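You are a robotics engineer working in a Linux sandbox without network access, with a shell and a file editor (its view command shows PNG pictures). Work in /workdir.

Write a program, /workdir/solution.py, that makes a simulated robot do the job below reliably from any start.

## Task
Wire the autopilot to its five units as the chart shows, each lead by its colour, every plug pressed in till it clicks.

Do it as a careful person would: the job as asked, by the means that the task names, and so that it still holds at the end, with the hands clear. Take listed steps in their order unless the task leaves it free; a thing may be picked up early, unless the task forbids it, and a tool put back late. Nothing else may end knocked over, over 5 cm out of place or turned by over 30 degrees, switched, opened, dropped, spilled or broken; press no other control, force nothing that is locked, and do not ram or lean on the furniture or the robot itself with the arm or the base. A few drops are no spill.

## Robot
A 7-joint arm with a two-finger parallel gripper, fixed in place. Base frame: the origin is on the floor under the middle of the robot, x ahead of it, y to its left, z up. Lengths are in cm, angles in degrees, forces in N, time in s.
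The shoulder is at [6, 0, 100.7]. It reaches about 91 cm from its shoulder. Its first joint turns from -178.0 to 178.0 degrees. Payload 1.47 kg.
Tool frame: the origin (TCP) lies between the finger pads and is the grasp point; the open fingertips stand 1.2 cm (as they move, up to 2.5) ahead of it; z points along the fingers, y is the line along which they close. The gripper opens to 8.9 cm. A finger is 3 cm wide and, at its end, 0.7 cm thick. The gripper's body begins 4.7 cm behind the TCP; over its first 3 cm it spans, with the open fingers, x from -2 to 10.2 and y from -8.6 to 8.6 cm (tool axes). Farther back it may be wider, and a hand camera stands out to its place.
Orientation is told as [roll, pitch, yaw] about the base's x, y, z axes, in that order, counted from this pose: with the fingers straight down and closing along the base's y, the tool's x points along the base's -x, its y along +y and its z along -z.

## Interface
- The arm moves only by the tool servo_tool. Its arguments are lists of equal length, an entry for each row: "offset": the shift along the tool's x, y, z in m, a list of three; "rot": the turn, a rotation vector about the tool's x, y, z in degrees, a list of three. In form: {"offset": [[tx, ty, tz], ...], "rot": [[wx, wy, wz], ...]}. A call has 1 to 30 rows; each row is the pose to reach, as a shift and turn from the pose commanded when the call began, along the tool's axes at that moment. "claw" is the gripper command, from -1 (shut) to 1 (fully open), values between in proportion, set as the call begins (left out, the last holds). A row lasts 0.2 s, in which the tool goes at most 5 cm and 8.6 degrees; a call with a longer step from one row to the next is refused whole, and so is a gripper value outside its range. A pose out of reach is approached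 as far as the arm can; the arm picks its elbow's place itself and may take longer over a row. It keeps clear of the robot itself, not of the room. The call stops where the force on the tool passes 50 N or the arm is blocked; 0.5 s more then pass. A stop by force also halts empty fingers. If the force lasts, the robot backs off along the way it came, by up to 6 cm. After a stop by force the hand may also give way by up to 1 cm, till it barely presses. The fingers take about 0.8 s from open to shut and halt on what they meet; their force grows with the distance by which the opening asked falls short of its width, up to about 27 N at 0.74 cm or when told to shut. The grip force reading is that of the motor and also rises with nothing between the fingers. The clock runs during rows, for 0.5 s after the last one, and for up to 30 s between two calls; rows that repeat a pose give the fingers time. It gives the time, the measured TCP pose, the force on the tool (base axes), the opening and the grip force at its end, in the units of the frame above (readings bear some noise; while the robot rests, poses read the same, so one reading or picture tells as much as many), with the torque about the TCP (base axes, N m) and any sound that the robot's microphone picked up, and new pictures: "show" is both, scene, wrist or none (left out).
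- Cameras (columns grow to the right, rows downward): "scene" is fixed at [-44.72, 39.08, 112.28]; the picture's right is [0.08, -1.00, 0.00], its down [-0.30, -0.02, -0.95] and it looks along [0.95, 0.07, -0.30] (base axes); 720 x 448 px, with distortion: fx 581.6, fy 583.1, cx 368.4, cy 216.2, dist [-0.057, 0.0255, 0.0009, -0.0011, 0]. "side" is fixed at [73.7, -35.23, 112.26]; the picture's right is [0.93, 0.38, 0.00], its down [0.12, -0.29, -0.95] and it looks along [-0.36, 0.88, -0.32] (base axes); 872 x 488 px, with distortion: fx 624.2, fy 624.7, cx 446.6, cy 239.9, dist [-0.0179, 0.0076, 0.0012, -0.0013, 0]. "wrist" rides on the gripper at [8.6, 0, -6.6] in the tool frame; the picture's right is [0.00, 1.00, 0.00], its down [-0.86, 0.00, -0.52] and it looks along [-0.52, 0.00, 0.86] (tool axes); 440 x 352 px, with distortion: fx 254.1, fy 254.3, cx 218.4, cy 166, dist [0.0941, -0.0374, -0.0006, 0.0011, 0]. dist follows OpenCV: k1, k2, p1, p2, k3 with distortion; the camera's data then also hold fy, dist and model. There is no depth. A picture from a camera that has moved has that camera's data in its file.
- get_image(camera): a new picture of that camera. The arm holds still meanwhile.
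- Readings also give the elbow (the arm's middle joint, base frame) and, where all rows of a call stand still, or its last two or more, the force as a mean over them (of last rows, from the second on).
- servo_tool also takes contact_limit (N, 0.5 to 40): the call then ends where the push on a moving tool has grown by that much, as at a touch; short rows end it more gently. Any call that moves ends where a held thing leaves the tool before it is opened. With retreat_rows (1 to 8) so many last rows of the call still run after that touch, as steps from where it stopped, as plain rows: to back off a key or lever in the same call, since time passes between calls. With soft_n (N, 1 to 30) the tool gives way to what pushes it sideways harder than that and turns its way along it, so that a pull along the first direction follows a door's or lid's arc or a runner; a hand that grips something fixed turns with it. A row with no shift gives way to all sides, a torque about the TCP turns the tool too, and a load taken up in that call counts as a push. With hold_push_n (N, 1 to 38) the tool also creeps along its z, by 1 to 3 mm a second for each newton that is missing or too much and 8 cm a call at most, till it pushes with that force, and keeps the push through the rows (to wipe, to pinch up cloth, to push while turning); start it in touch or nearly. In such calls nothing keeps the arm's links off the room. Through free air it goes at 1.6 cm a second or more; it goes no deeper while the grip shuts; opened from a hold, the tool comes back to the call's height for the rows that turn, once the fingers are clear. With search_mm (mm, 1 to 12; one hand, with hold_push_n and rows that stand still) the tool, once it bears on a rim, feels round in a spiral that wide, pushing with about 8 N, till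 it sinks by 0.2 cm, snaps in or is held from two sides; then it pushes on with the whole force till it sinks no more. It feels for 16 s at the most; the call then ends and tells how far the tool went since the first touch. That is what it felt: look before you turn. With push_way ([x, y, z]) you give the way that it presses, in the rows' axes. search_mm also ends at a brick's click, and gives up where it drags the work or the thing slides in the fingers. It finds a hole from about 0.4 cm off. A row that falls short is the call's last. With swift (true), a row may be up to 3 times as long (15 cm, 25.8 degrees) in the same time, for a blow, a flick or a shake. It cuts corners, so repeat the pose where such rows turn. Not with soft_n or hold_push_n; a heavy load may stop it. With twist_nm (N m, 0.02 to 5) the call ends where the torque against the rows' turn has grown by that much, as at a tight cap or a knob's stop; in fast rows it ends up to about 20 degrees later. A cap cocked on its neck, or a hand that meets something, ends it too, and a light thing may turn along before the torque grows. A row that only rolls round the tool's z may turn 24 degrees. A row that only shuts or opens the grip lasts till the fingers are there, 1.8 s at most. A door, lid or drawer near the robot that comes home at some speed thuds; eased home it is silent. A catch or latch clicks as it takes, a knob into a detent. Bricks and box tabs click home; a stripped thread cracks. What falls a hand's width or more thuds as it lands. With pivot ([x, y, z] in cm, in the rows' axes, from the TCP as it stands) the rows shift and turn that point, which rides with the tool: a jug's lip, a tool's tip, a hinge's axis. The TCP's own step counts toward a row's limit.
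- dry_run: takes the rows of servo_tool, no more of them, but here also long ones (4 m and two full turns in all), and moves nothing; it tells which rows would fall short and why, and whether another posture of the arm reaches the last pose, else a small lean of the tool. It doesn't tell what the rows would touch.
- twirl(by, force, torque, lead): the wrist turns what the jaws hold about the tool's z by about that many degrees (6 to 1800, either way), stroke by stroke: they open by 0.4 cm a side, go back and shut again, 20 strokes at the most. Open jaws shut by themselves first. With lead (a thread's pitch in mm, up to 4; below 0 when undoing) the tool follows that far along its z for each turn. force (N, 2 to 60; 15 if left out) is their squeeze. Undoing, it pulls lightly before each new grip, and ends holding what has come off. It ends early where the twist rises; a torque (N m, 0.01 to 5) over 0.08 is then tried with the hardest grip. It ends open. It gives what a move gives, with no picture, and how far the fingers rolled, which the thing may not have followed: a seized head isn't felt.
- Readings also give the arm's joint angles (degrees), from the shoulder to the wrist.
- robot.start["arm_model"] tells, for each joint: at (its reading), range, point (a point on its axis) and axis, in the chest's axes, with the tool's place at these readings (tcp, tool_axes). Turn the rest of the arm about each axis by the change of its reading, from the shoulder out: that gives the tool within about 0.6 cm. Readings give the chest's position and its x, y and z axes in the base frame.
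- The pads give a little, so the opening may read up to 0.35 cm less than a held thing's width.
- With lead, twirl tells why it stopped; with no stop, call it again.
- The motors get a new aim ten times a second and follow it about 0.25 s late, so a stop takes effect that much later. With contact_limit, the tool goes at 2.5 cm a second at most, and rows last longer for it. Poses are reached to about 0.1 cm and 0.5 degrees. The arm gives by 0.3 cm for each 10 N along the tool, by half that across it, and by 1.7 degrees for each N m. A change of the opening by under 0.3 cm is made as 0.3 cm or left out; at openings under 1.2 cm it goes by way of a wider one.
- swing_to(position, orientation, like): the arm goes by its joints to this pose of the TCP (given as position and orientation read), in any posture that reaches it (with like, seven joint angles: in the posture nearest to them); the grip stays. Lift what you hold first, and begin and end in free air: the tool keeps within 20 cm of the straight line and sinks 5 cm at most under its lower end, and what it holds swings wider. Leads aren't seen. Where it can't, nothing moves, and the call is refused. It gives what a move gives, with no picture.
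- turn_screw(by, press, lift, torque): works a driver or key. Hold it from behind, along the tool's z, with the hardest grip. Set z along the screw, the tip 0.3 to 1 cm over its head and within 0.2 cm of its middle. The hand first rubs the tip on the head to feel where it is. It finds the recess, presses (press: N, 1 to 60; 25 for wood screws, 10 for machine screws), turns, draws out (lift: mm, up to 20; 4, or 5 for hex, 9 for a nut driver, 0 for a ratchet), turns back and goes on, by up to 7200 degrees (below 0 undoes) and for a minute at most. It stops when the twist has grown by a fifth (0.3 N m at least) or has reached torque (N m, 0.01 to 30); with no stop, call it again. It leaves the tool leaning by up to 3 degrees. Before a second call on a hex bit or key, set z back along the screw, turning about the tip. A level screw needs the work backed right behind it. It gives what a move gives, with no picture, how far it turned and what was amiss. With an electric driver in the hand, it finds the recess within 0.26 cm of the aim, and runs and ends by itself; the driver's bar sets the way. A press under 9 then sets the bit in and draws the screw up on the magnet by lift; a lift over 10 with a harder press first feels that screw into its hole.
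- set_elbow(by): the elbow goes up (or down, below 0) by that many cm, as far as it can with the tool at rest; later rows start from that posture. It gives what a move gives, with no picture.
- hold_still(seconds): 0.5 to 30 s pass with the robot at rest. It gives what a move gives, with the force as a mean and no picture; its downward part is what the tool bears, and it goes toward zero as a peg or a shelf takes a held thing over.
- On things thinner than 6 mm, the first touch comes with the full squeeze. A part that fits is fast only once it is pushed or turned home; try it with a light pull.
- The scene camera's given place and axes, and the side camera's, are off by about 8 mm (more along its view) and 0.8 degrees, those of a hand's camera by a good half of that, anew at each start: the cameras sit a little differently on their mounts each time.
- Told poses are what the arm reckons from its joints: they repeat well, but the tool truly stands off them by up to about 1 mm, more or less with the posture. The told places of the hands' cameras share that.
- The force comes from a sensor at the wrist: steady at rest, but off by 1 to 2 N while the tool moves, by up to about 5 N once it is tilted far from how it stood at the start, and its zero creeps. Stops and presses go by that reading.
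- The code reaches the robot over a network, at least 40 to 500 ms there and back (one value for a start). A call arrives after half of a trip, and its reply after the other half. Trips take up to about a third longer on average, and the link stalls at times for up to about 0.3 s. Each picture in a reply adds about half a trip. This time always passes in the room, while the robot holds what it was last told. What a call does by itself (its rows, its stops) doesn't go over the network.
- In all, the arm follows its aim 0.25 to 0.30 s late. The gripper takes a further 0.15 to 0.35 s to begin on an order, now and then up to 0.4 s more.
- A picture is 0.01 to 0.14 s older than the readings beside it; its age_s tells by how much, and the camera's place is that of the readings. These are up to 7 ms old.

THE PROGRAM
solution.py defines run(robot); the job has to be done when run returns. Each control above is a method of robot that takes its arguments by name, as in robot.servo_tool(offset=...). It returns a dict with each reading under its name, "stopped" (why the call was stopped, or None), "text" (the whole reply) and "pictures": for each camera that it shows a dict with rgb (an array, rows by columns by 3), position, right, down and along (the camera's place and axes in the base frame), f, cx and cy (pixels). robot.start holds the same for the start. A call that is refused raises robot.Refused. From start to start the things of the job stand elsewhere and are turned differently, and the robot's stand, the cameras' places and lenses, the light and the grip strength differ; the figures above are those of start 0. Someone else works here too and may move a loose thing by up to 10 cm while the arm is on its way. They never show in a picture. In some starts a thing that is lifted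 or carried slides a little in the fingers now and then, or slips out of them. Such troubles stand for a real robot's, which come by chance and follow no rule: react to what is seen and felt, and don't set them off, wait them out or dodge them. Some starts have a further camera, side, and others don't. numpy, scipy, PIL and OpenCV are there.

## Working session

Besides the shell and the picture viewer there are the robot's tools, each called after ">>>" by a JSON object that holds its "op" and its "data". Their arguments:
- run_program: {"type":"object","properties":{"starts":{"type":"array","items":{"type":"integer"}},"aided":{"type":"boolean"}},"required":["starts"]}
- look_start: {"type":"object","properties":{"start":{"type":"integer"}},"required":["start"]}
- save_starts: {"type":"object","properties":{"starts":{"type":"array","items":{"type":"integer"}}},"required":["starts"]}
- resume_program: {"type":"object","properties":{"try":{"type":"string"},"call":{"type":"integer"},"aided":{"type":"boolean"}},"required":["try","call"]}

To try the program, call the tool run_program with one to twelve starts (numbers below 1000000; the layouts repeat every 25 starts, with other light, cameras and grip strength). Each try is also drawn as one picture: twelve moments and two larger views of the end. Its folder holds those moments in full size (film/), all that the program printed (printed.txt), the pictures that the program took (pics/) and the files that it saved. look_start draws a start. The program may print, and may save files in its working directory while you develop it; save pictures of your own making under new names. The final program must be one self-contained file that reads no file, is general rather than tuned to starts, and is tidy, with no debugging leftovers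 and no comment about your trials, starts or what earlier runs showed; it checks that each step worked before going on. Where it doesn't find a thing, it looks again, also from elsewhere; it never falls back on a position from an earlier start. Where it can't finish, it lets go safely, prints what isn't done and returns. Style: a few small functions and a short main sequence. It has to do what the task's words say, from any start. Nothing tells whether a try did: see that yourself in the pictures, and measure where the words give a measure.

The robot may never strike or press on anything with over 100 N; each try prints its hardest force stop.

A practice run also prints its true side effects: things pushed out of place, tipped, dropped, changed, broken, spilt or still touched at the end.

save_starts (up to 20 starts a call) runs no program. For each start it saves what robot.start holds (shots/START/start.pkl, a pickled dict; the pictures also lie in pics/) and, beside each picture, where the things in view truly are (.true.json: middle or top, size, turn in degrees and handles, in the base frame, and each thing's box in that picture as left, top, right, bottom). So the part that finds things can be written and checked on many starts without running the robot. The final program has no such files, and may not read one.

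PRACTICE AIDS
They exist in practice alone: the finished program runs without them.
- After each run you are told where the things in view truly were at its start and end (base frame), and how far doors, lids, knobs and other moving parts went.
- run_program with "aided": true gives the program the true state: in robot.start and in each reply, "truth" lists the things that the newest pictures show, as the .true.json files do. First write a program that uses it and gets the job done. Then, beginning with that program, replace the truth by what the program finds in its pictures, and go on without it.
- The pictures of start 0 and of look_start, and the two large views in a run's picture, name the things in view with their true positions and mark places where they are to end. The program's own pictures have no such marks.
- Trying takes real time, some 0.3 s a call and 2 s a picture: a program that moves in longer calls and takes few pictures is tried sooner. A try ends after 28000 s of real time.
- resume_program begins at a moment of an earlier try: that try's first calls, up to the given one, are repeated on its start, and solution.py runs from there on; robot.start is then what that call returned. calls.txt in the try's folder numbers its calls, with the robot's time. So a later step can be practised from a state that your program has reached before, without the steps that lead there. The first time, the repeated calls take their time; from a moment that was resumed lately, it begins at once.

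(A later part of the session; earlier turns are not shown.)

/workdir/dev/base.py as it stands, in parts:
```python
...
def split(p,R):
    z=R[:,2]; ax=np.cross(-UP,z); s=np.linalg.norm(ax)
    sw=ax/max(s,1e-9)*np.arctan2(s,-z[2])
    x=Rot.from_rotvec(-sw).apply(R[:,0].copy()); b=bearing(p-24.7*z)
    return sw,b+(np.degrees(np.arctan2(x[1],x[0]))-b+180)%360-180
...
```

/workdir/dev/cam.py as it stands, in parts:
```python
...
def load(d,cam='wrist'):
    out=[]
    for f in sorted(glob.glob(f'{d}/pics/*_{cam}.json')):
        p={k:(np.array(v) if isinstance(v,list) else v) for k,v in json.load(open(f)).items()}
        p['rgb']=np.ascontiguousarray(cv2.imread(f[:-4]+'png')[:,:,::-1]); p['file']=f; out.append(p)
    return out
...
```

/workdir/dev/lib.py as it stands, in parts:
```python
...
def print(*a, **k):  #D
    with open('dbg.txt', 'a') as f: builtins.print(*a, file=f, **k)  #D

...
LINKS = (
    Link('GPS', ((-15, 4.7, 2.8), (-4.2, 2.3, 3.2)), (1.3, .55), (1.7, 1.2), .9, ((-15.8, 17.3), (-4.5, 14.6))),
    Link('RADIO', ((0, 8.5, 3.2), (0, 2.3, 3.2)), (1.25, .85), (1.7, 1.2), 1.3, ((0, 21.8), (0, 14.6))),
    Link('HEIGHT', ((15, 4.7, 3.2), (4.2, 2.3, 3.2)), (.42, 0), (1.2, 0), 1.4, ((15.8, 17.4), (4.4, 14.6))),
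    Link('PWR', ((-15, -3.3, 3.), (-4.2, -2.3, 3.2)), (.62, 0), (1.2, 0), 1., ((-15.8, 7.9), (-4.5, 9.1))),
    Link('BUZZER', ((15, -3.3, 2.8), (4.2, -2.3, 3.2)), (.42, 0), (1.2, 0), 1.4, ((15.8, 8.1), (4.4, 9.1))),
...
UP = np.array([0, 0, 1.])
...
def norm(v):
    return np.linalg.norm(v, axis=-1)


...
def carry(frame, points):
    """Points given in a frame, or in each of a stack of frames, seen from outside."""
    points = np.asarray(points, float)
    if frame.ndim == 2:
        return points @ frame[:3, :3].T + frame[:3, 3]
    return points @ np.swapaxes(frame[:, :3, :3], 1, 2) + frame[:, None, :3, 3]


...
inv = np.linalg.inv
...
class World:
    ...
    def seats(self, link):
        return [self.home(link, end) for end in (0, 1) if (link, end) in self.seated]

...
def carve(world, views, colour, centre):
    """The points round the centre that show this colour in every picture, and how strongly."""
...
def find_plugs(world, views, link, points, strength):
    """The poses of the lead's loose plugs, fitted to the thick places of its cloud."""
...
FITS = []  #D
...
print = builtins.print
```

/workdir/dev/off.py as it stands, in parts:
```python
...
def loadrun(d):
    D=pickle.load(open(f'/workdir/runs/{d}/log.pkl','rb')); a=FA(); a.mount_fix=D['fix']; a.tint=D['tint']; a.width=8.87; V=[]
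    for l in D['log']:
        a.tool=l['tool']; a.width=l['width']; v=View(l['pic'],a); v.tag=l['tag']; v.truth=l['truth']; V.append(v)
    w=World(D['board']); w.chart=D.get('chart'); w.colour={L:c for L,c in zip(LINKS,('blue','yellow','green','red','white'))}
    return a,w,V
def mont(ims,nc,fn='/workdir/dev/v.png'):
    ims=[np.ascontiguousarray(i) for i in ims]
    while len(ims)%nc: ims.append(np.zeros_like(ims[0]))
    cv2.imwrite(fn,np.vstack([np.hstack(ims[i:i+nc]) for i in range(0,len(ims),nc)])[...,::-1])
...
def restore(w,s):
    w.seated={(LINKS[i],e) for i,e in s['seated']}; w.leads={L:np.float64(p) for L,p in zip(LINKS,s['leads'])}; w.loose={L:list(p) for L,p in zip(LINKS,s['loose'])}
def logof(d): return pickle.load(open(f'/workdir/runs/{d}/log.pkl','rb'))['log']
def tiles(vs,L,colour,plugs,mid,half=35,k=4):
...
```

View /workdir/dev/v.png

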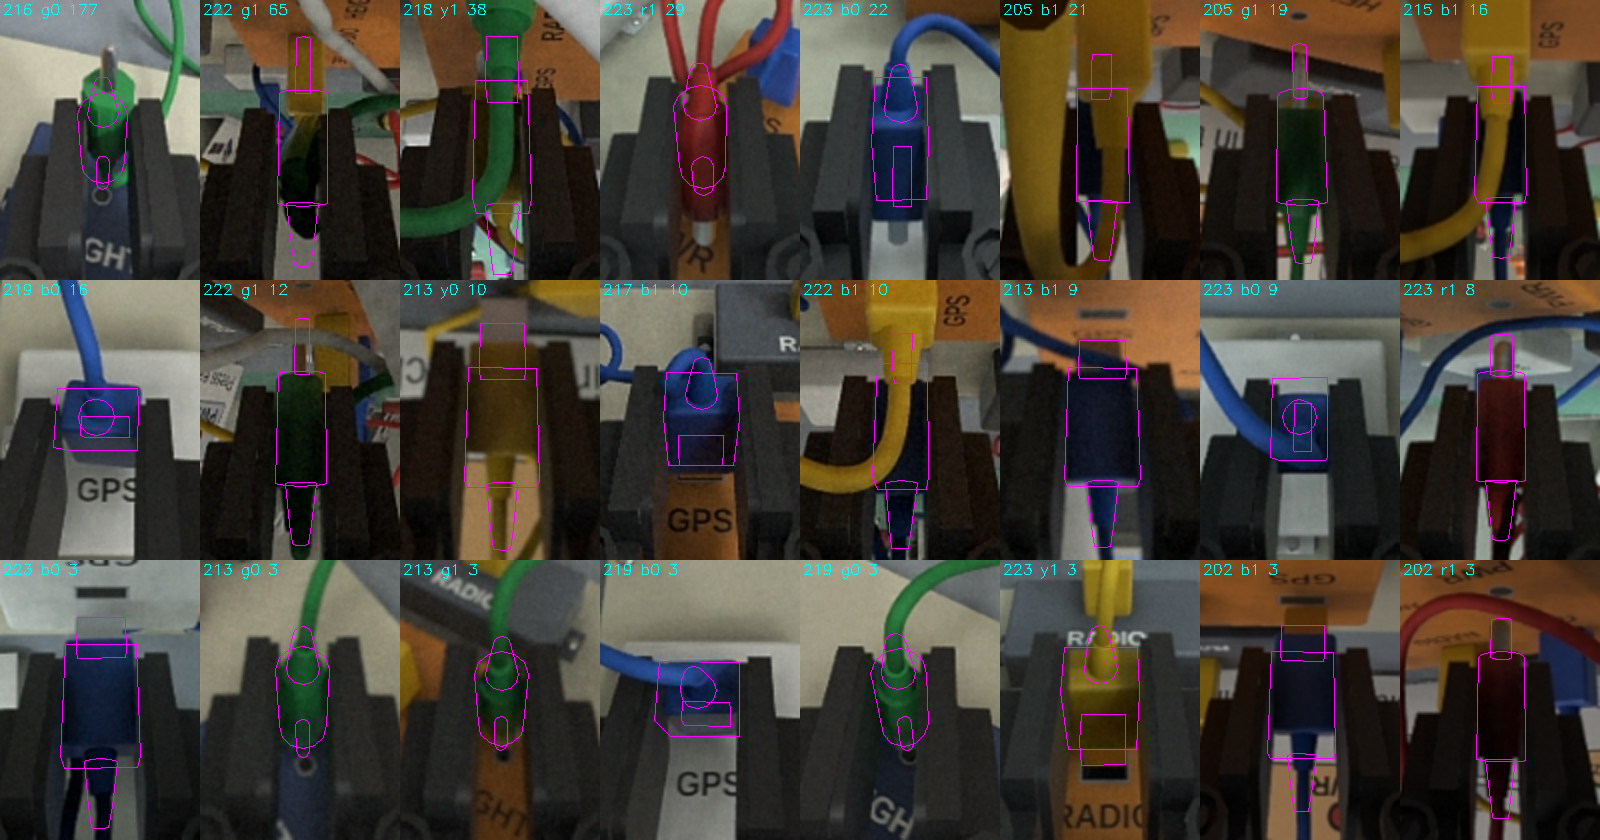

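```bash
cd /workdir/dev && cat > t36.py <<'EOF'
import sys; sys.path.insert(0,'/workdir/dev')
from off import *
import lib
ims=[]
for a in sys.argv[1:]:
    d,n,li=a.split(':'); n=int(n); L=LINKS[int(li)]
    arm,w,V=loadrun(d); G=logof(d)
    i=next(i for i in range(n,len(G)) if 'centre' in G[i]); vs=V[i+1-G[i]['n']:i+1]; restore(w,G[i]['before'])
    T={tuple(t['centre']):t for v in vs for t in v.truth if t['name']==w.colour[L]+' plug'}
    t=[t for t in T.values() if all(norm(np.array(t['centre'])-s[:3,3]-UP*.7)>.6 for s in w.seats(L))][-1]; c=np.array(t['centre'])
    P,s=carve(w,vs,w.colour[L],G[i]['centre']); FITS.clear(); f=find_plugs(w,vs,L,P,s)
    bulk=np.array([s[k].sum() for k in cKDTree(P).query_ball_point(P,.8)]); near=norm(P-c)<1.5
    builtins.print(a,i,'centre',carry(inv(w.board),G[i]['centre']),'true',carry(inv(w.board),c),t['tilt'],'near',near.sum(),'bulk',bulk[near].max() if near.any() else 0,[(round(m,2),carry(inv(w.board),p[:3,3]).round(1)) for _,_,m,p in FITS],len(f))
    ims+=tiles(vs[:4],L,w.colour[L],[p for _,_,m,p in FITS][:3],c,30,3)
mont(ims,8)
EOF
grep -n -e 'TROUBLE' ../runs/031_start213/dbg.txt | sed -n '1,9p' | cut -c1-80;  grep 'yellow . plan' ../runs/031_start213/dbg.txt | tail -3 | sed 's/.*move//'; python3 - <<'EOF'
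import pickle
for d in ('045_start200','045_start205','031_start213'):
    G=pickle.load(open(f'/workdir/runs/{d}/log.pkl','rb'))['log']; print(d,[i for i,l in enumerate(G) if l['tag']=='failed'])
EOF
```

```text
10:  TROUBLE the plug did not click t 190.0
15:  TROUBLE no loose plug was found t 516.6
16:  TROUBLE no loose plug was found t 809.3
17:  TROUBLE no loose plug was found t 1087.6
18:  TROUBLE no loose plug was found t 1363.4
19:  TROUBLE no loose plug was found t 1634.9
20:  TROUBLE no loose plug was found t 1917.9
21:  TROUBLE no loose plug was found t 2189.8
22:  TROUBLE no loose plug was found t 2460.2
 c55 g30 a10A b1 w1.7 at[0 0] y-79 dip0 roll-0 rest[ 0 -1] y-90 t 6213.0 n 561
 c52 g28 a20A b-0 w1.7 at[ 0 -1] y-67 dip-0 roll-0 rest[ 0 -1] y-90 t 6268.6 n 567
 c57 g31 a0A b-0 w1.7 at[ 0 -1] y-66 dip-0 roll0 rest[ 0 -1] y-90 t 6324.5 n 572
045_start200 [74]
045_start205 [70, 92]
031_start213 []
```

```bash
cd /workdir && wc -l src/*.py && cat src/h_act.py
```

```text
  117 src/a_base.py
  118 src/b_kin.py
  119 src/c_world.py
  121 src/d_arm.py
  204 src/e_see.py
  233 src/f_leads.py
  280 src/g_plan.py
  306 src/h_act.py
 1498 total


# ---------------------------------------------------------------- handling the plugs

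def holding(arm):
    """Whether the jaws' opening is that of a plug."""
    return arm.grip is not None and .95 < arm.width < 2.2


def aim_again(arm, world, link, grip):
    """Looks at the plug from close by and returns the grip, set right unless the lead's own cord blurs the view."""
    TAG[0] = 'ready'  #D
    outline = Outline([arm.look()], world.colour[link], link, carry(grip.plug, -UP * BODY / 2), grip.across)
    if outline.windows:
        plug = outline.fit(grip.plug, LEVEL)
        print('   ready', round(outline.match(plug), 2), round(outline.match(grip.plug, 0), 2), (inv(grip.plug) @ plug)[:3, 3], off(plug, link, world))  #D
        if outline.match(plug) > .8 and norm(plug[:3, 3] - grip.plug[:3, 3]) < 1:
            return grip._replace(plug=plug, tool=plug @ inv(grip.plug) @ grip.tool)
        if outline.match(grip.plug, strictness=0) > .7:
            return grip
    raise Trouble('the plug is not where it was seen')


def close_on(arm, world, link, grip, sizes):
    """Shuts the jaws on a plug till they hold it by one of these sizes, if any are named.
    A flat plug may jam by its edges or roll the wrong way: then the jaws come again, shifted or rolled."""
    level = grip.plug if grip.plug[2, 2] < STANDING else aimed(grip.plug[:3, 3], grip.plug[:3, 2], UP)
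    middle, least = carry(level, -UP * BODY / 2), 0
    for shift, roll in ((0, 0), (.8, 0), (-.8, 0), (0, 18), (0, -18), (0, 0)):
        tool = raised(level @ pose((0, shift, 0)) @ turn(z=roll) @ inv(level) @ grip.tool, abs(roll) / 30)
        if arm.grip:
            if world.hand_room(tool, grip.opening)[0] < 0:
                continue
            arm.jaws(grip.opening)
            arm.slide(tool, contact_limit=8)
        arm.jaws(0)
        across = next((size for size in link.body if abs(arm.width - size) < .15), arm.width)
        if link.body[1] and across < 2.2:
            least = max(least, .95 if across > 1.8 else (sum(link.body) - across) / 2)
        plug = raised(level, np.clip(least + world.ground(middle) - world.height(middle), 0, .4))
        arm.grip = grip._replace(tool=arm.aim, held=squared(arm.tool, plug), across=across)
        if not sizes or across in sizes or not holding(arm) or grip.plug[2, 2] < STANDING:
            return
        print('   jammed', arm.width)  #D


def take(arm, world, link, plan, sizes):
    """Comes down on a plug, looks once more and grips it."""
    grip = plan.grip
    arm.travel(world, plan.run[0])
    arm.jaws(grip.opening)
    arm.follow(plan.run[1:len(through(approach(grip)))])
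    if grip.plug[2, 2] > STANDING:
        grip = aim_again(arm, world, link, grip)
    arm.slide(grip.tool @ pose((0, 0, 1 - APPROACH)))
    arm.slide(grip.tool, contact_limit=6)
    if norm(arm.tool[:3, 3] - grip.tool[:3, 3]) > .5:
        TAG[0] = 'blocked'; arm.look(); print('   blocked', (inv(grip.tool) @ arm.tool)[:3, 3], arm.reply['wrist_force'], str(arm.reply['stopped'])[:60])  #D
        raise Trouble('something is in the way of the fingers')
    close_on(arm, world, link, grip, sizes)
    TAG[0] = 'grip'; arm.look()  #D
    print('   grip', arm.width, (inv(grip.tool) @ arm.tool)[:3, 3], off(arm.tool @ arm.grip.held, link, world))  #D
    if not holding(arm):
        raise Trouble('the grip missed the plug')


def carry_out(arm, world, link, plan):
    """Carries the held plug along the plan's way; at its top the hanging lead may come to rest."""
    if world.seats(link): winding(world, link, plan.grip, list(forward(plan.run)[0])); print('   wind', *WIND)  #D
    world.leads[link] = np.zeros((0, 3))
    if plan.rest is not None:
        world.expected[link] = plan.rest
    top = len(plan.run) - forward(plan.run[::-1])[0][:, 2, 3].round(1).argmax()
    arm.follow(plan.run[:top])
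    arm.wait(4)
    arm.follow(plan.run[top:])


def rise(arm, world):
    """Takes the empty hand up over the cords; where one has caught on it, dips and goes round."""
    for attempt in range(8):
        short = 22 - world.height(carry(arm.aim, TIP * UP))
        if short < 2:
            break
        back = -arm.aim[:3, 2] * (1, 1, 0) * short / 2
        ways = [pose(UP * short + back * share) @ arm.aim for share in (1, .4, 0, -.5)]
        runs = [postures_along(world, between(arm.aim, tool), arm.joints) for tool in ways]
        costs = [(run[1] if run else 200) + 3 * index + 500 * (world.hand_room(tool, arm.width)[0] < 1)
                 for index, (run, tool) in enumerate(zip(runs, ways))]
        if not arm.slide(ways[np.argmin(costs)], contact_limit=5):
            print('   rise stopped', short.round(), world.height(carry(arm.aim, TIP * UP)).round(), str(arm.reply['stopped'])[:70])  #D
            aside = arm.aim @ pose(((0, 4, -2), (0, -6, -2), (-4, 0, -2), (4, 2, -2))[attempt % 4])
            if world.hand_room(raised(aside, -2), arm.width)[0] > 1:
                arm.slide(raised(arm.aim, -2), contact_limit=5)
                arm.slide(raised(aside, -2), contact_limit=5)
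    if arm.width < WIDE - .5:
        arm.jaws(WIDE)


def let_go(arm, world):
    """Opens the jaws a little and draws the hand back and up."""
    if world.height(carry(arm.aim, TIP * UP)) < 18:
        arm.jaws(min(max(arm.width, 1.2) + RELEASE, 4))
        arm.slide(arm.aim @ pose((0, 0, -APPROACH)), contact_limit=6)
    arm.grip = None
    rise(arm, world)


def bear_down(arm, depth, limit):
    """Lowers the hand, yielding sideways, till it pushes with this force; tells whether a click was heard."""
    rows = [raised(arm.aim, -drop) for drop in np.arange(.1, depth, .1)]
    return 'snap' in str(arm.servo(rows, soft_n=2, contact_limit=limit).get('heard'))


def press(arm, link, top):
    """Presses a plug whose pin has dipped below the socket's top and tells whether it clicked.
    If it stalls nearly home, the fingers may bear on a cord: they then grip it higher."""
    start = arm.aim
    for force, higher in ((22, 0), (25, .35), (28, .7)):
        if higher:
            arm.jaws(arm.width + .6)
            arm.slide(raised(start, arm.tool[2, 3] + .35 - start[2, 3]))
            arm.jaws(0)
        clicked = bear_down(arm, 2.2, force) | arm.ease_off()
        print('   press', force, clicked, arm.tool[:3, 3] - start[:3, 3], round(top - arm.tool[2, 3] - link.pin, 2))  #D
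        if clicked or top + higher - arm.tool[2, 3] < link.pin - .4 or norm(arm.tool[:2, 3] - start[:2, 3]) > .18:
            return clicked
    return False


def feel_and_press(arm, link, over):
    """Touches down beside the socket to feel its top, then in rings round its middle, and presses where the pin
    dips in. Lifting between the touches keeps the plug from turning in the fingers. Tells whether it clicked."""
    rings = [radius * heading(angle) for radius, step in ((0, 360), (.17, 60), (.34, 30))
             for angle in range(0, 360, step)]
    heights, presses = [], 0
    for shift in [-.7 * unit(over[:3, 2] * (1, 1, 0))] + rings:
        start = pose(shift + UP * (max(heights) + .25 - over[2, 3] if heights else 0)) @ over
        arm.slide(raised(arm.aim, start[2, 3] - arm.aim[2, 3]))
        arm.settle(start)
        if bear_down(arm, 1.7, 8):
            return True
        heights.append(arm.tool[2, 3])
        if not holding(arm) or abs(max(heights[-4:]) - over[2, 3] + HOVER) > .65 or presses == 2:
            break
        if heights[-1] < max(heights[-4:]) - .1:
            print('   felt', np.array(heights) - over[2, 3] + HOVER)  #D
            if press(arm, link, max(heights[-4:])):
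                return True
            heights, presses = heights + [heights[-1]] * 3, presses + 1
    print('   felt', np.array(heights) - over[2, 3] + HOVER)  #D
    return False


def press_home(arm, world, link, end):
    """Lowers the held plug into its socket and presses till it clicks; else lifts it out again."""
    hover = aimed(world.socket(link, end) + (link.pin + HOVER) * UP, -UP, (arm.aim @ arm.grip.held)[:3, 0])
    over = hover @ inv(arm.grip.held)
    arm.slide(over)
    TAG[0] = 'hover'; arm.look()  #D
    print('   hover', arm.width, off(arm.tool @ arm.grip.held, link, world))  #D
    if not feel_and_press(arm, link, over):
        TAG[0] = 'failed'; arm.look(); print('   failed', off(arm.tool @ arm.grip.held, link, world))  #D
        arm.slide(raised(arm.aim, over[2, 3] + .5 - arm.aim[2, 3]))
        raise Trouble('the plug did not click')


def locate(arm, world, link):
    """Looks for the lead's loose plugs: where they should be, where its cord shows, then all over the table."""
    everywhere = carry(world.board, [(-30, 4, 0), (30, 4, 0), (0, 6, 0), (-32, 18, 0), (32, 18, 0)])
    for place in (world.expected.get(link), None, *everywhere):
        if world.loose[link]:
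            return
        if place is None:
            low = world.leads[link][world.height(world.leads[link]) < 4]
            place = np.median(low, 0) if len(low) > 100 else None
        if place is not None:
            TAG[0] = 'locate'  #D
            survey(arm, world, place)
    if not world.loose[link]:
        raise Trouble('no loose plug was found')


def choose(world, link, may_move):
    """The plan for the lead's next socket, or one that moves a plug that cannot be gripped well, and which it is."""
    plugging = plan_plugging(world, link, best_grips(world, link))
    limit = np.inf if plugging is None else (plugging.cost - 20) * (may_move and plugging.cost > 40)
    moving = plan_moving(world, link, best_grips(world, link, True)[:10]) if limit else None
    print(world.colour[link], world.open_end(link), 'plan', desc(world, plugging), 'move', desc(world, moving), 't', DBG[1].reply['clock'], 'n', len(LOG)); LOG[-1]['state'] = snap(world)  #D
    return (moving, False) if moving and moving.cost < limit else (plugging, True)


def plug_in(arm, world, link, may_move):
    """One try at the lead's next socket."""
    locate(arm, world, link)
    end, world.expected[link] = world.open_end(link), world.loose[link][0][:3, 3]
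    plan, plugging = choose(world, link, may_move)
    if plan is None:
        raise OutOfReach('the plug is out of reach')
    world.expected[link] = plan.grip.plug[:3, 3]
    world.failed.append(plan.grip.tool)
    sizes = [size for size in link.body if plugging and size and seatings(world, link, end, plan.grip.held, size)]
    take(arm, world, link, plan, sizes)
    plan = plan_plugging(world, link, [arm.grip], arm.joints) if arm.grip.across in sizes else None
    if plugging: print('   then', desc(world, plan))  #D
    if plan:
        carry_out(arm, world, link, plan)
        press_home(arm, world, link, end)
        world.seated.add((link, end))
        world.failed.clear()
        let_go(arm, world)


def put_down(arm, world, link):
    """Lays the held plug where it is easy to grip again."""
    grip = arm.grip._replace(tool=arm.aim)
    plan = plan_moving(world, link, [grip], arm.joints)
    print('   put', desc(world, plan))  #D
    if plan:
        carry_out(arm, world, link, plan)


def unplug(world, link, end, lift=0):
    """Takes a plug in its socket as the one to grip next."""
    print('  UNPLUG', world.colour[link], end)  #D
    world.seated.discard((link, end))
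    world.loose[link] = [raised(world.home(link, end), lift)]


def connect(arm, world, link):
    """Plugs in both ends of a lead, the unit's first, and looks whether they hold.
    If the second plug is too hard to get at, the first is taken out again to lay the lead anew."""
    stuck = 0
    for attempt in range(14):
        seats, stuck = len(world.seats(link)), stuck + 1
        try:
            plug_in(arm, world, link, attempt % 3 < 2)
        except (Trouble, arm.robot.Refused) as trouble:
            print('  TROUBLE', str(trouble)[:100], 't', arm.reply['clock'])  #D
            stuck += 2 * isinstance(trouble, OutOfReach)
        if holding(arm):
            with suppress(Trouble, arm.robot.Refused):
                put_down(arm, world, link)
        let_go(arm, world)
        world.loose[link] = []
        if len(world.seats(link)) > seats:
            stuck = 0
        elif stuck > 5 and world.seats(link):
            unplug(world, link, 1 - world.open_end(link))
            stuck = 0
        if world.open_end(link) is None:
            TAG[0] = 'done'  #D
            survey(arm, world, (world.socket(link, 0) + world.socket(link, 1)) / 2)
        if world.open_end(link) is None or stuck > 8:
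            return


def wire_all(arm, world):
    """Works through the leads, then again through any that are not home, and returns those that remain.
    The back row goes first, from its middle out, as the hand leans over the front row."""
    lifted = {}
    for _ in range(4):
        for link in sorted(LINKS, key=lambda link: abs(link.sockets[1][0]) - link.sockets[1][1]):
            if link in lifted and world.open_end(link) is None:
                unplug(world, link, *lifted[link])
            if world.open_end(link) is not None:
                connect(arm, world, link)
        TAG[0] = 'done'  #D
        survey(arm, world, world.board[:3, 3])
        lifted = find_lifted(arm, world)
        if not lifted and not world.unfinished():
            break
    return {*lifted, *world.unfinished()}


def run(robot):
    arm, world = Arm(robot), None
    try:
        world = find_board(arm)
        DBG.extend([world, arm])  #D
        read_chart(arm, world)
        TAG[0] = 'first'  #D
        for x in (28, -28):
            survey(arm, world, carry(world.board, (x, 4, 0)))
        missing = wire_all(arm, world)
    except (Trouble, robot.Refused) as trouble:
        print('Stopped early:', trouble)
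        missing = world.unfinished() if world else LINKS
        if world:
            with suppress(Trouble, robot.Refused):
                let_go(arm, world)
    finally:  #D
        if world: pickle.dump(dict(log=LOG, board=world.board, chart=world.chart, fix=arm.mount_fix, tint=arm.tint), open('log.pkl', 'wb'))  #D
    print('Not wired: ' + ', '.join(link.name for link in missing) if missing else 'All five leads are wired.')
    print('t', arm.reply['clock'])  #D
DBG = []  #D
def snap(w): return dict(seated=[(LINKS.index(l), e) for l, e in w.seated], leads=[np.float32(w.leads[l]) for l in LINKS], loose=[list(w.loose[l]) for l in LINKS])  #D
def desc(w, p):  #D
    if not p: return 'none'  #D
    g = p.grip; loc = lambda x: carry(inv(w.board), x).round().astype(int)[:2]  #D
    return f"c{p.cost:.0f} g{g.cost:.0f} a{np.degrees(np.arcsin(g.held[2,2])):.0f}{'B' if g.held[0,2]>0 else 'A'} b{g.bend:.0f} w{g.across} at{loc(g.plug[:3,3])} y{np.degrees(np.arctan2(*(inv(w.board)@g.plug)[1::-1,2])):.0f} dip{-np.degrees(np.arcsin(g.plug[2,2])):.0f} roll{np.degrees(np.arcsin(g.plug[2,1])):.0f}" + (f" rest{loc(p.rest)} y{np.degrees(np.arctan2(*(inv(w.board)@p.stops[-1]@g.held)[1::-1,2])):.0f}" if p.rest is not None else '')  #D
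def off(plug, link, w):  #D
    T = [t for t in LOG[-1]['truth'] or [] if t['name'] == w.colour[link] + ' plug']  #D
    if not T: return ''  #D
    m = carry(plug, -UP * (BODY - link.pin) / 2); t = min(T, key=lambda t: norm(m - t['centre']))  #D
    return f"true{plug[:3,:3].T @ (t['centre'] - m)} tilt {t['tilt']} vs {np.degrees(np.arccos(-plug[2,2])):.0f}"  #D
```

```bash
cd /workdir && cat src/a_base.py src/b_kin.py src/c_world.py src/d_arm.py
```

```text
"""Wires the autopilot to its five units: looks, picks up each plug and presses it in till it clicks.

Lengths are in cm and angles in degrees. Poses are 4 x 4 matrices in the base frame.
The board's frame lies on the table under the autopilot, x to the right, y away from the robot.
A plug's frame lies in its front face, z along the pin, y along the wide side.
"""
from collections import namedtuple
from contextlib import suppress
from functools import cached_property
from itertools import product

import cv2
import numpy as np
from scipy import ndimage
from scipy.optimize import least_squares, linear_sum_assignment
from scipy.spatial import cKDTree
from scipy.spatial.transform import Rotation
from scipy.special import ndtr
import pickle, time  #D
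np.set_printoptions(precision=2, suppress=True, linewidth=200)  #D
LOG = []  #D
import builtins  #D
def print(*a, **k):  #D
    with open('dbg.txt', 'a') as f: builtins.print(*a, file=f, **k)  #D

# ---------------------------------------------------------------- the parts

# sockets: the unit's and the autopilot's; hole and body: width, and thickness or 0 if round;
# line: the ends of the lead's line on the chart.
Link = namedtuple('Link', 'name sockets hole body pin line')
LINKS = (
    Link('GPS', ((-15, 4.7, 2.8), (-4.2, 2.3, 3.2)), (1.3, .55), (1.7, 1.2), .9, ((-15.8, 17.3), (-4.5, 14.6))),
    Link('RADIO', ((0, 8.5, 3.2), (0, 2.3, 3.2)), (1.25, .85), (1.7, 1.2), 1.3, ((0, 21.8), (0, 14.6))),
    Link('HEIGHT', ((15, 4.7, 3.2), (4.2, 2.3, 3.2)), (.42, 0), (1.2, 0), 1.4, ((15.8, 17.4), (4.4, 14.6))),
    Link('PWR', ((-15, -3.3, 3.), (-4.2, -2.3, 3.2)), (.62, 0), (1.2, 0), 1., ((-15.8, 7.9), (-4.5, 9.1))),
    Link('BUZZER', ((15, -3.3, 2.8), (4.2, -2.3, 3.2)), (.42, 0), (1.2, 0), 1.4, ((15.8, 8.1), (4.4, 9.1))),
)
# The plate, the autopilot and the units: x from, x to, y from, y to, height.
CASES = ((-19.2, 19.2, -7, 11.8, .6), (-6.3, 6.3, -4.5, 4.6, 3.2), (-3.7, 3.7, 6.2, 10, 3.2),
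         (-17.8, -12.2, 1.4, 7.2, 2.8), (12.2, 17.8, 1.9, 6.8, 3.2),
         (-17.8, -12.2, -5.8, -1.2, 3.), (12.2, 17.8, -5.8, -1.4, 2.8))
BODY, RELIEF = 2.6, .9
CHART_WIDTH, CHART_HEIGHT, CHART_LEAN = 42, 30.5, 18
BENCH_HEIGHT = 73
WALL = 37  # how far behind the autopilot the bench ends
REGION = 22  # half the width of what one survey takes in
FACE_CLEAR = .3  # how far the pads stay behind a plug's face
APPROACH, HOVER = 4, .9  # the last straight way to a plug, and of a pin to its socket
SEATED = .19  # a plug that shows higher than this over its socket is not home
RELEASE = 1.3  # how far the jaws open to let go
DRAG = .25  # the share by which a plug that is set down gets drawn in by its cord
TETHER = 20  # how much of a lead's cord may be drawn out
STANDING = -.75  # a plug whose pin points down more steeply than this stands
LEVEL = np.array([2000, .3, 3, .3, 2000, 2000])  # how firmly a fit holds a level plug's shifts and turns
# Shares of red, green and blue, with the plate's beige taken as grey.
CHROMA = {'red': (.57, .21, .22), 'yellow': (.455, .395, .15), 'green': (.21, .475, .315),
          'blue': (.17, .275, .555), 'white': (.31, .325, .365), 'paper orange': (.43, .335, .235)}
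COLOURS = ('red', 'yellow', 'green', 'blue', 'white')
UP = np.array([0, 0, 1.])


class Trouble(Exception):
    """A step did not work."""


class OutOfReach(Trouble):
    """The hand cannot get at a plug."""


# ---------------------------------------------------------------- poses

def unit(v):
    return v / np.linalg.norm(v, axis=-1, keepdims=True)


def norm(v):
    return np.linalg.norm(v, axis=-1)


def heading(angle):
    return np.array([np.cos(np.radians(angle)), np.sin(np.radians(angle)), 0])


def pose(place=(0, 0, 0), axes=np.eye(3)):
    out = np.eye(4)
    out[:3, :3], out[:3, 3] = axes, place
    return out


def turn(x=0, y=0, z=0):
    return pose(axes=Rotation.from_rotvec([x, y, z], degrees=True).as_matrix())


def aimed(place, z, x):
    """The pose at place with this z axis and its x axis as near to x as can be."""
    z = unit(np.asarray(z, float))
    y = unit(np.cross(z, x))
    return pose(place, np.c_[np.cross(y, z), y, z])


def raised(frame, height):
    return pose(UP * height) @ frame


def carry(frame, points):
    """Points given in a frame, or in each of a stack of frames, seen from outside."""
    points = np.asarray(points, float)
    if frame.ndim == 2:
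        return points @ frame[:3, :3].T + frame[:3, 3]
    return points @ np.swapaxes(frame[:, :3, :3], 1, 2) + frame[:, None, :3, 3]


def grid(*axes):
    return np.stack(np.meshgrid(*axes, indexing='ij'), -1).reshape(-1, len(axes)).astype(float)


inv = np.linalg.inv


# ---------------------------------------------------------------- the arm's build

SHOULDER, MAST = np.array([6, 0, 100.7]), np.array([-10, 17.])
UPPER, FORE, HAND = np.array([5.25, 0, 29.3]), np.array([-7.75, 0, 34.25]), np.array([-7.6, 0, 24.7])
LOW, HIGH = np.array([-175, -116, -175, -3, -175, -95, -175]), np.array([175, 118, 175, 181, 175, 178, 175])
JOINT_WEIGHT = np.array([.6, 1.5, .6, 1.5, .7, 1, .5])
DOWN = turn(y=180)
MOUNT = aimed((8.6, 0, -6.6), (-.517, 0, .856), (0, 1, 0))
TIP, WIDE = 2.5, 8.87
# The hand's bulk behind the fingers, as balls: x, y, z, radius.
BULK = np.array([(0, y, z, r) for y in (-2.4, 0, 2.4) for z, r in ((-7.5, 2.9), (-10.5, 3.5), (-13.5, 3.7))]
                + [(-4.2, y, z, 1.9) for y in (-1.5, 1.5) for z in (-9.2, -11.3)]
                + [(9.1, 0, -8.5, 2.1), (6.3, 0, -10.8, 1.2), (0, 0, -18, 5), (0, 0, -24, 6)])
# One finger with its levers, y counted from the pad.
FINGER = np.array([(x, y, z, 0) for x in (-1.5, -.5, .5, 1.5) for y in (0, .7) for z in (TIP, 1.7, .8, -.4, -1.7)]
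                  + [(x, 1.25, z, 0) for x in (-.85, .85) for z in (1.5, .3, -.9)]
                  + [(0, .8, -2.3, 1.4), (0, 2.3, -3.4, 1.5), (0, 3.6, -4.3, 1.6), (0, 3.2, -6.3, 1.6)])


def finger(width, side):
    return (FINGER + [0, width / 2, -1.3 * excess((width - 2) / (WIDE - 2)), 0]) * [1, side, 1, 1]


def hand_balls(width):
    return np.vstack([finger(width, 1), finger(width, -1), BULK])


def spin(angles, axis):
    return Rotation.from_rotvec(np.outer(angles, np.eye(3)[axis])).as_matrix()


def forward(postures):
    """The tool's poses, the elbows and the wrists of a stack of postures."""
    q = np.radians(np.atleast_2d(postures)).T
    upper = spin(q[0], 2) @ spin(q[1], 1) @ spin(q[2], 2)
    fore = upper @ spin(q[3], 1)
    hand = fore @ spin(q[4], 2) @ spin(q[5], 1)
    elbow = SHOULDER + upper @ UPPER
    wrist = elbow + fore @ FORE
    tools = np.tile(np.eye(4), (len(hand), 1, 1))
    tools[:, :3, :3], tools[:, :3, 3] = hand @ spin(q[6] + np.pi, 2), wrist + hand @ HAND
    return tools, elbow, wrist


def inverse(tool):
    """The postures that reach a pose, found in closed form for each angle of the last joint."""
    q7 = np.radians(np.arange(-170, 170.1, 2.5))
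    hand = tool[:3, :3] @ spin(-q7 - np.pi, 2)
    reach = tool[:3, 3] - hand @ HAND - SHOULDER
    bend = (norm(reach) ** 2 - UPPER @ UPPER - FORE @ FORE) / (2 * norm(UPPER) * norm(FORE))
    q7, hand, reach, bend = (v[abs(bend) < 1] for v in (q7, hand, reach, bend))
    if not len(q7):
        return np.zeros((0, 7))
    q4 = np.arccos(bend) + np.arctan2(UPPER[0], UPPER[2]) - np.arctan2(FORE[0], FORE[2])
    elbow = spin(q4, 1)
    w, w0 = unit(reach), unit(UPPER + elbow @ FORE)
    n0 = np.cross([0, 1., 0], w0)
    along = (hand[:, :, 1] * w).sum(1)
    across = hand[:, :, 1] - along[:, None] * w + 1e-9
    cos = -(elbow[:, :, 2] * w0).sum(1) * along / ((elbow[:, :, 2] * n0).sum(1) * norm(across))
    sin = np.sqrt(np.maximum(1 - cos ** 2, 0))
    found = []
    for swivel, flip in product((1, -1), (1, -1)):
        n = cos[:, None] * unit(across) + swivel * sin[:, None] * np.cross(w, unit(across))
        upper = np.stack([n, np.cross(w, n), w], -1) @ np.stack([n0, np.cross(w0, n0), w0], -2)
        rest = np.swapaxes(upper @ elbow, 1, 2) @ hand
        found.append(np.c_[np.arctan2(flip * upper[:, 1, 2], flip * upper[:, 0, 2]),
                           flip * np.arccos(np.clip(upper[:, 2, 2], -1, 1)),
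                           np.arctan2(flip * upper[:, 2, 1], -flip * upper[:, 2, 0]), q4,
                           np.arctan2(-rest[:, 0, 1], rest[:, 1, 1]),
                           np.arctan2(-rest[:, 2, 0], rest[:, 2, 2]), q7][abs(cos) < 1])
    found = np.degrees(np.vstack(found))
    return found[((found > LOW + 4) & (found < HIGH - 4)).all(1)]


def excess(value):
    return np.maximum(value, 0) ** 2


def strain(postures):
    """How awkward postures are: near the mast, the robot's own body or a joint's end, or with a low elbow."""
    q = np.atleast_2d(postures)
    _, elbow, wrist = forward(q)
    upper_end = SHOULDER + spin(np.radians(q[:, 0]), 2) @ spin(np.radians(q[:, 1]), 1) @ UP * UPPER[2]
    mast = np.min([norm(p[:, :2] - MAST) for p in (upper_end, elbow, (elbow + wrist) / 2, wrist)], 0)
    return (.3 * excess(17 - mast) + .03 * excess(116 - elbow[:, 2]) + .1 * excess(88 - wrist[:, 2])
            + .03 * excess(q[:, 3] - 150) + .02 * excess(38 - q[:, 3]) + .004 * excess(15 - abs(q[:, 5]))
            + .01 * excess(abs(q[:, [0, 4, 6]]) - [140, 150, 155]).sum(1) + .001 * excess(abs(q[:, 2]) - 55)
            + .02 * excess(-70 - q[:, 5]) + .02 * excess(q[:, 5] - 140) + .0005 * excess(abs(q[:, 4]) - 80))


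def lean_and_twist(tool):
    """A pose's turn, split into the lean of the fingers and the heading of the camera's side."""
    z = tool[:3, 2]
    axis = np.cross(z, UP) + 1e-12
    lean = unit(axis) * np.arctan2(norm(axis), -z[2])
    x = Rotation.from_rotvec(-lean).as_matrix() @ tool[:3, 0]
    return lean, np.degrees(np.arctan2(x[1], x[0]))


def between(first, last, long_way=False):
    """Closely spaced poses from one pose to another, twisting the short or the long way round."""
    (lean0, twist0), (lean1, twist1) = lean_and_twist(first), lean_and_twist(last)
    twist = (twist1 - twist0 + 180) % 360 - 180
    twist -= 360 * np.sign(twist) * long_way
    shift = last[:3, 3] - first[:3, 3]
    steps = int(max(norm(shift) / 2.5, np.hypot(np.degrees(norm(lean1 - lean0)), twist) / 7.5)) + 1
    return [pose(first[:3, 3] + f * shift, Rotation.from_rotvec(lean0 + f * (lean1 - lean0)).as_matrix())
            @ turn(z=twist0 + f * twist - 180) @ DOWN for f in np.arange(1, steps + 1) / steps]


def through(stops, long_way=False):
    """Closely spaced poses through several stops; the largest twist may go the long way round."""
    legs = list(zip(stops, stops[1:]))
    main = np.argmax([abs((lean_and_twist(a)[1] - lean_and_twist(b)[1] + 180) % 360 - 180) for a, b in legs])
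    return [tool for index, leg in enumerate(legs) for tool in between(*leg, long_way and index == main)]


# ---------------------------------------------------------------- what is known of the room

class World:
    """The board, the chart, the seated plugs and the leads, as last seen."""

    def __init__(self, board):
        self.board, self.chart = board, None
        self.front = np.degrees(np.arctan2(-board[1, 1], -board[0, 1]))
        self.colour = {}
        self.seated = set()
        self.leads = {link: np.zeros((0, 3)) for link in LINKS}
        self.loose = {link: [] for link in LINKS}
        self.expected, self.failed = {}, []

    def socket(self, link, end):
        return carry(self.board, link.sockets[end])

    def home(self, link, end, lean=0):
        """A plug's pose in its socket."""
        return aimed(self.socket(link, end), -UP, heading(self.front + lean))

    def seats(self, link):
        return [self.home(link, end) for end in (0, 1) if (link, end) in self.seated]

    def open_end(self, link):
        return next((end for end in (0, 1) if (link, end) not in self.seated), None)

    def unfinished(self):
        return [link for link in LINKS if self.open_end(link) is not None]

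    def height(self, points):
        return points[..., 2] - self.board[2, 3]

    def ground(self, points):
        """The height of the top that lies under each point: the table's, the plate's or a case's."""
        x, y, _ = np.moveaxis(carry(inv(self.board), points), -1, 0)
        return np.max([top * ((x0 < x) & (x < x1) & (y0 < y) & (y < y1)) for x0, x1, y0, y1, top in CASES], 0)

    def solids(self):
        """Boxes, each as the pose of its middle and its half sizes."""
        boxes = [(self.board @ pose(((x0 + x1) / 2, (y0 + y1) / 2, 0)), ((x1 - x0) / 2, (y1 - y0) / 2, top))
                 for x0, x1, y0, y1, top in CASES]
        boxes += [(self.board @ pose(link.sockets[end]), (link.body[0] / 2, .6, BODY + RELIEF))
                  for link, end in self.seated]
        boxes.append((self.board @ pose((0, WALL + 50, 0)), (200, 50, 200)))
        if self.chart is None:
            return boxes + [(self.board @ pose((0, 36, 0)), (40, 20, CHART_HEIGHT))]
        return boxes + [(self.chart @ pose((0, 8, CHART_HEIGHT / 2)), (CHART_WIDTH / 2, 8, CHART_HEIGHT / 2))]

    def gap(self, points):
        """The distance from points to the nearest solid thing on the table."""
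        gaps = []
        for frame, half in self.solids():
            out = abs(carry(inv(frame), points)) - half
            gaps.append(norm(np.maximum(out, 0)) + np.minimum(out.max(-1), 0))
        return np.min(gaps, 0)

    def room(self, points):
        return np.minimum(self.gap(points), self.height(points))

    def hand_room(self, tools, width):
        """The least room round the hand at each pose, short of the margin that its bulk needs."""
        balls = hand_balls(width)
        points = carry(np.reshape(tools, (-1, 4, 4)), balls[:, :3])
        return (self.room(points) - balls[:, 3] - .5 * (balls[:, 3] > 0)).min(1)

    def arm_room(self, postures):
        """The least room round the forearm in each posture."""
        _, elbow, wrist = forward(postures)
        points = np.stack([elbow + f * (wrist - elbow) for f in (.3, .65, 1)], 1)
        return self.room(points).min(1) - 8

    def ease(self, tool):
        """The strain of the best posture for a pose."""
        options = inverse(tool)
        return (strain(options) + excess(1 - self.arm_room(options))).min() if len(options) else np.inf

    def cords(self, but=None):
        return np.vstack([points for link, points in self.leads.items() if link is not but])

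    def lofty(self, postures, floor):
        """Whether each posture is clear of everything, with the whole hand this high over the table."""
        tools, balls = forward(postures)[0], hand_balls(WIDE)[::3]
        points = carry(tools, balls[:, :3])
        low = (self.height(points) - balls[:, 3]).min(1)
        room = (cKDTree(np.vstack([self.cords(), -UP])).query(points)[0] - balls[:, 3]).min(1)
        return (low > floor) & (np.minimum(self.hand_room(tools, WIDE), room) > 2) & (self.arm_room(postures) > 1)


def postures_along(world, tools, start=None):
    """The easiest run of postures through the poses and its cost, or None."""
    last, cost, trail = None if start is None else start[None], np.zeros(1), []
    for tool in tools:
        options = inverse(tool)
        if not len(options):
            return None
        load = strain(options) + excess(1 - world.arm_room(options))
        keep = load < load.min() + 25
        options, load = options[keep], load[keep]
        if last is None:
            links, cost = np.zeros(len(options), int), load
        else:
            steps = .006 * (((options[:, None] - last) * JOINT_WEIGHT) ** 2).sum(2) + cost
            links, cost = steps.argmin(1), steps.min(1) + .2 * load
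        trail.append((options, links))
        last = options
    cost += load
    run, index = [], cost.argmin()
    for options, links in trail[::-1]:
        run.insert(0, options[index])
        index = links[index]
    run = np.array(run if start is None else [start] + run)
    places = forward(run)[0][:, :3, 3]
    stray = norm(forward((run[1:] + run[:-1]) / 2)[0][:, :3, 3] - (places[1:] + places[:-1]) / 2)
    if stray.max() > 2 or world.arm_room(run).min() < -1:
        return None
    return run[-len(tools):], cost.min()


# ---------------------------------------------------------------- moving

class Arm:
    """The robot's controls in terms of poses, with its last readings."""

    def __init__(self, robot):
        self.robot, self.random = robot, np.random.default_rng(0)
        self.mount_fix, self.tint, self.grip = np.eye(4), np.ones(3), None
        self.note(robot.start)

    def note(self, reply, aim=None):
        if 'passed its limit' in str(reply['stopped']): print('   FORCE', str(reply['stopped'])[38:52], reply['clock'], carry(inv(DBG[0].board), reply['position']).round() if DBG else '')  #D
        if reply.get('heard') and 'snap' not in str(reply['heard']): print('   HEARD', reply['heard'], reply['clock'])  #D
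        self.reply, self.joints, self.width = reply, np.array(reply['joint angles'], float), reply['width']
        self.tool = pose(reply['position'], Rotation.from_euler('xyz', reply['orientation'], True).as_matrix()) @ DOWN
        lost = aim is None or reply['stopped'] or norm(aim[:3, 3] - self.tool[:3, 3]) > .7
        self.aim = self.tool if lost else aim
        return reply

    def servo(self, tools, **options):
        rows = inv(self.aim) @ np.array(tools)
        return self.note(self.robot.servo_tool(
            offset=(rows[:, :3, 3] / 100).tolist(),
            rot=Rotation.from_matrix(rows[:, :3, :3]).as_rotvec(degrees=True).tolist(), **options), tools[-1])

    def slide(self, tool, **options):
        """A short straight move; tells whether it got there."""
        return not self.servo(between(self.aim, tool) + [tool], **options)['stopped']

    def settle(self, tool):
        """A short move, with what it fell short by made good."""
        self.slide(tool)
        self.aim = self.tool
        self.slide(tool)

    def ease_off(self):
        """Lets a downward push drop to a light touch; tells whether a click was heard."""
        reply = self.servo([self.aim] * 5, hold_push_n=3, push_way=(-self.aim[2, :3]).tolist())
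        self.aim = self.tool
        return 'snap' in str(reply.get('heard'))

    def jaws(self, width):
        self.servo([self.aim] * 6, claw=float(2 * width / WIDE - 1))

    def wait(self, seconds):
        self.note(self.robot.hold_still(seconds=seconds), self.aim)

    def swing(self, posture):
        tool = forward(posture)[0][0]
        angles = Rotation.from_matrix((tool @ DOWN)[:3, :3]).as_euler('xyz', True)
        reply = self.robot.swing_to(position=tool[:3, 3].tolist(), orientation=angles.tolist(), like=posture.tolist())
        if self.note(reply, tool)['stopped']:
            raise Trouble('the arm was stopped: ' + str(reply['stopped']))

    def follow(self, postures):
        """Goes through a run of postures in as few swings as keep the tool on its way."""
        run = np.vstack([self.joints, postures])
        tools, at = forward(run)[0], 0
        marks = carry(tools, [(0, 0, TIP), (8, 0, -8)])
        while at < len(run) - 1:
            to = at + 1
            while to + 1 < len(run) and to - at < 12:
                line = forward(np.linspace(run[at], run[to + 1], to + 2 - at))[0]
                if norm(carry(line, [(0, 0, TIP), (8, 0, -8)]) - marks[at:to + 2]).max() > 1.2:
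                    break
                to += 1
            try:
                self.swing(run[to])
            except self.robot.Refused:
                print('   refused', run[at].round(), run[to].round())  #D
                if self.servo(between(self.aim, tools[at + 1]) + list(tools[at + 2:to + 1]))['stopped']:
                    raise Trouble('the arm was stopped')
            at = to

    def travel(self, world, goal, floor=16):
        """Goes to a posture high over everything, by way of another if the direct way is not clear."""
        for attempt in range(400):
            way = np.linspace(self.joints, goal, 24)
            if attempt:
                via = (self.joints + goal) / 2 + self.random.normal(0, min(5 + attempt / 4, 50), 7) / JOINT_WEIGHT / 2
                via = np.clip(via, LOW + 8, HIGH - 8)
                way = np.vstack([np.linspace(self.joints, via, 13), np.linspace(via, goal, 12)[1:]])
            ends = world.height(forward(way[[0, -1]])[0][:, :3, 3]).min()
            if not world.lofty(way[2:-2], min(floor, ends - 4.5)).all():
                continue
            if strain(way).max() > strain(way[[0, -1]]).max() + 15 + attempt / 8:
                continue
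            try:
                for leg in ([way[12], goal] if attempt else [goal]):
                    pieces = int(abs((leg - self.joints) * JOINT_WEIGHT).max() / 45) + 1
                    for posture in np.linspace(self.joints, leg, pieces + 1)[1:]:
                        self.swing(posture)
                return
            except self.robot.Refused:
                print('   travel refused', self.joints.round(), posture.round())  #D
        raise Trouble('no free way for the arm')

    def look(self):
        """A picture from the hand's camera, once the arm is at rest."""
        self.wait(.5)
        reply = self.robot.get_image(camera='wrist')
        LOG.append(dict(pic=reply['pictures']['wrist'], tool=self.tool, width=self.width, truth=reply.get('truth'), tag=TAG[0]))  #D
        return View(reply['pictures']['wrist'], self)

    def look_at(self, world, target, side, slant, distance, floor=17):
        """A picture of the target from this side and this far off the plumb line, or None if out of reach."""
        back = heading(side) * np.sin(np.radians(slant)) + UP * np.cos(np.radians(slant))
        camera = aimed(target + distance * back, -back, heading(side + 90))
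        options = np.vstack([inverse(camera @ turn(z=roll) @ inv(MOUNT))[::2] for roll in range(0, 360, 20)])
        if not len(options):
            return None
        cost = strain(options) + norm((options - self.joints) * JOINT_WEIGHT) / 30
        options = options[np.argsort(cost)[:(cost < 15).sum()]]
        for some in np.array_split(options, len(options) // 40 + 1):
            if len(some) and (clear := world.lofty(some, floor)).any():
                self.travel(world, some[clear][0])
                return self.look()
        return None
TAG = ['']  #D
```

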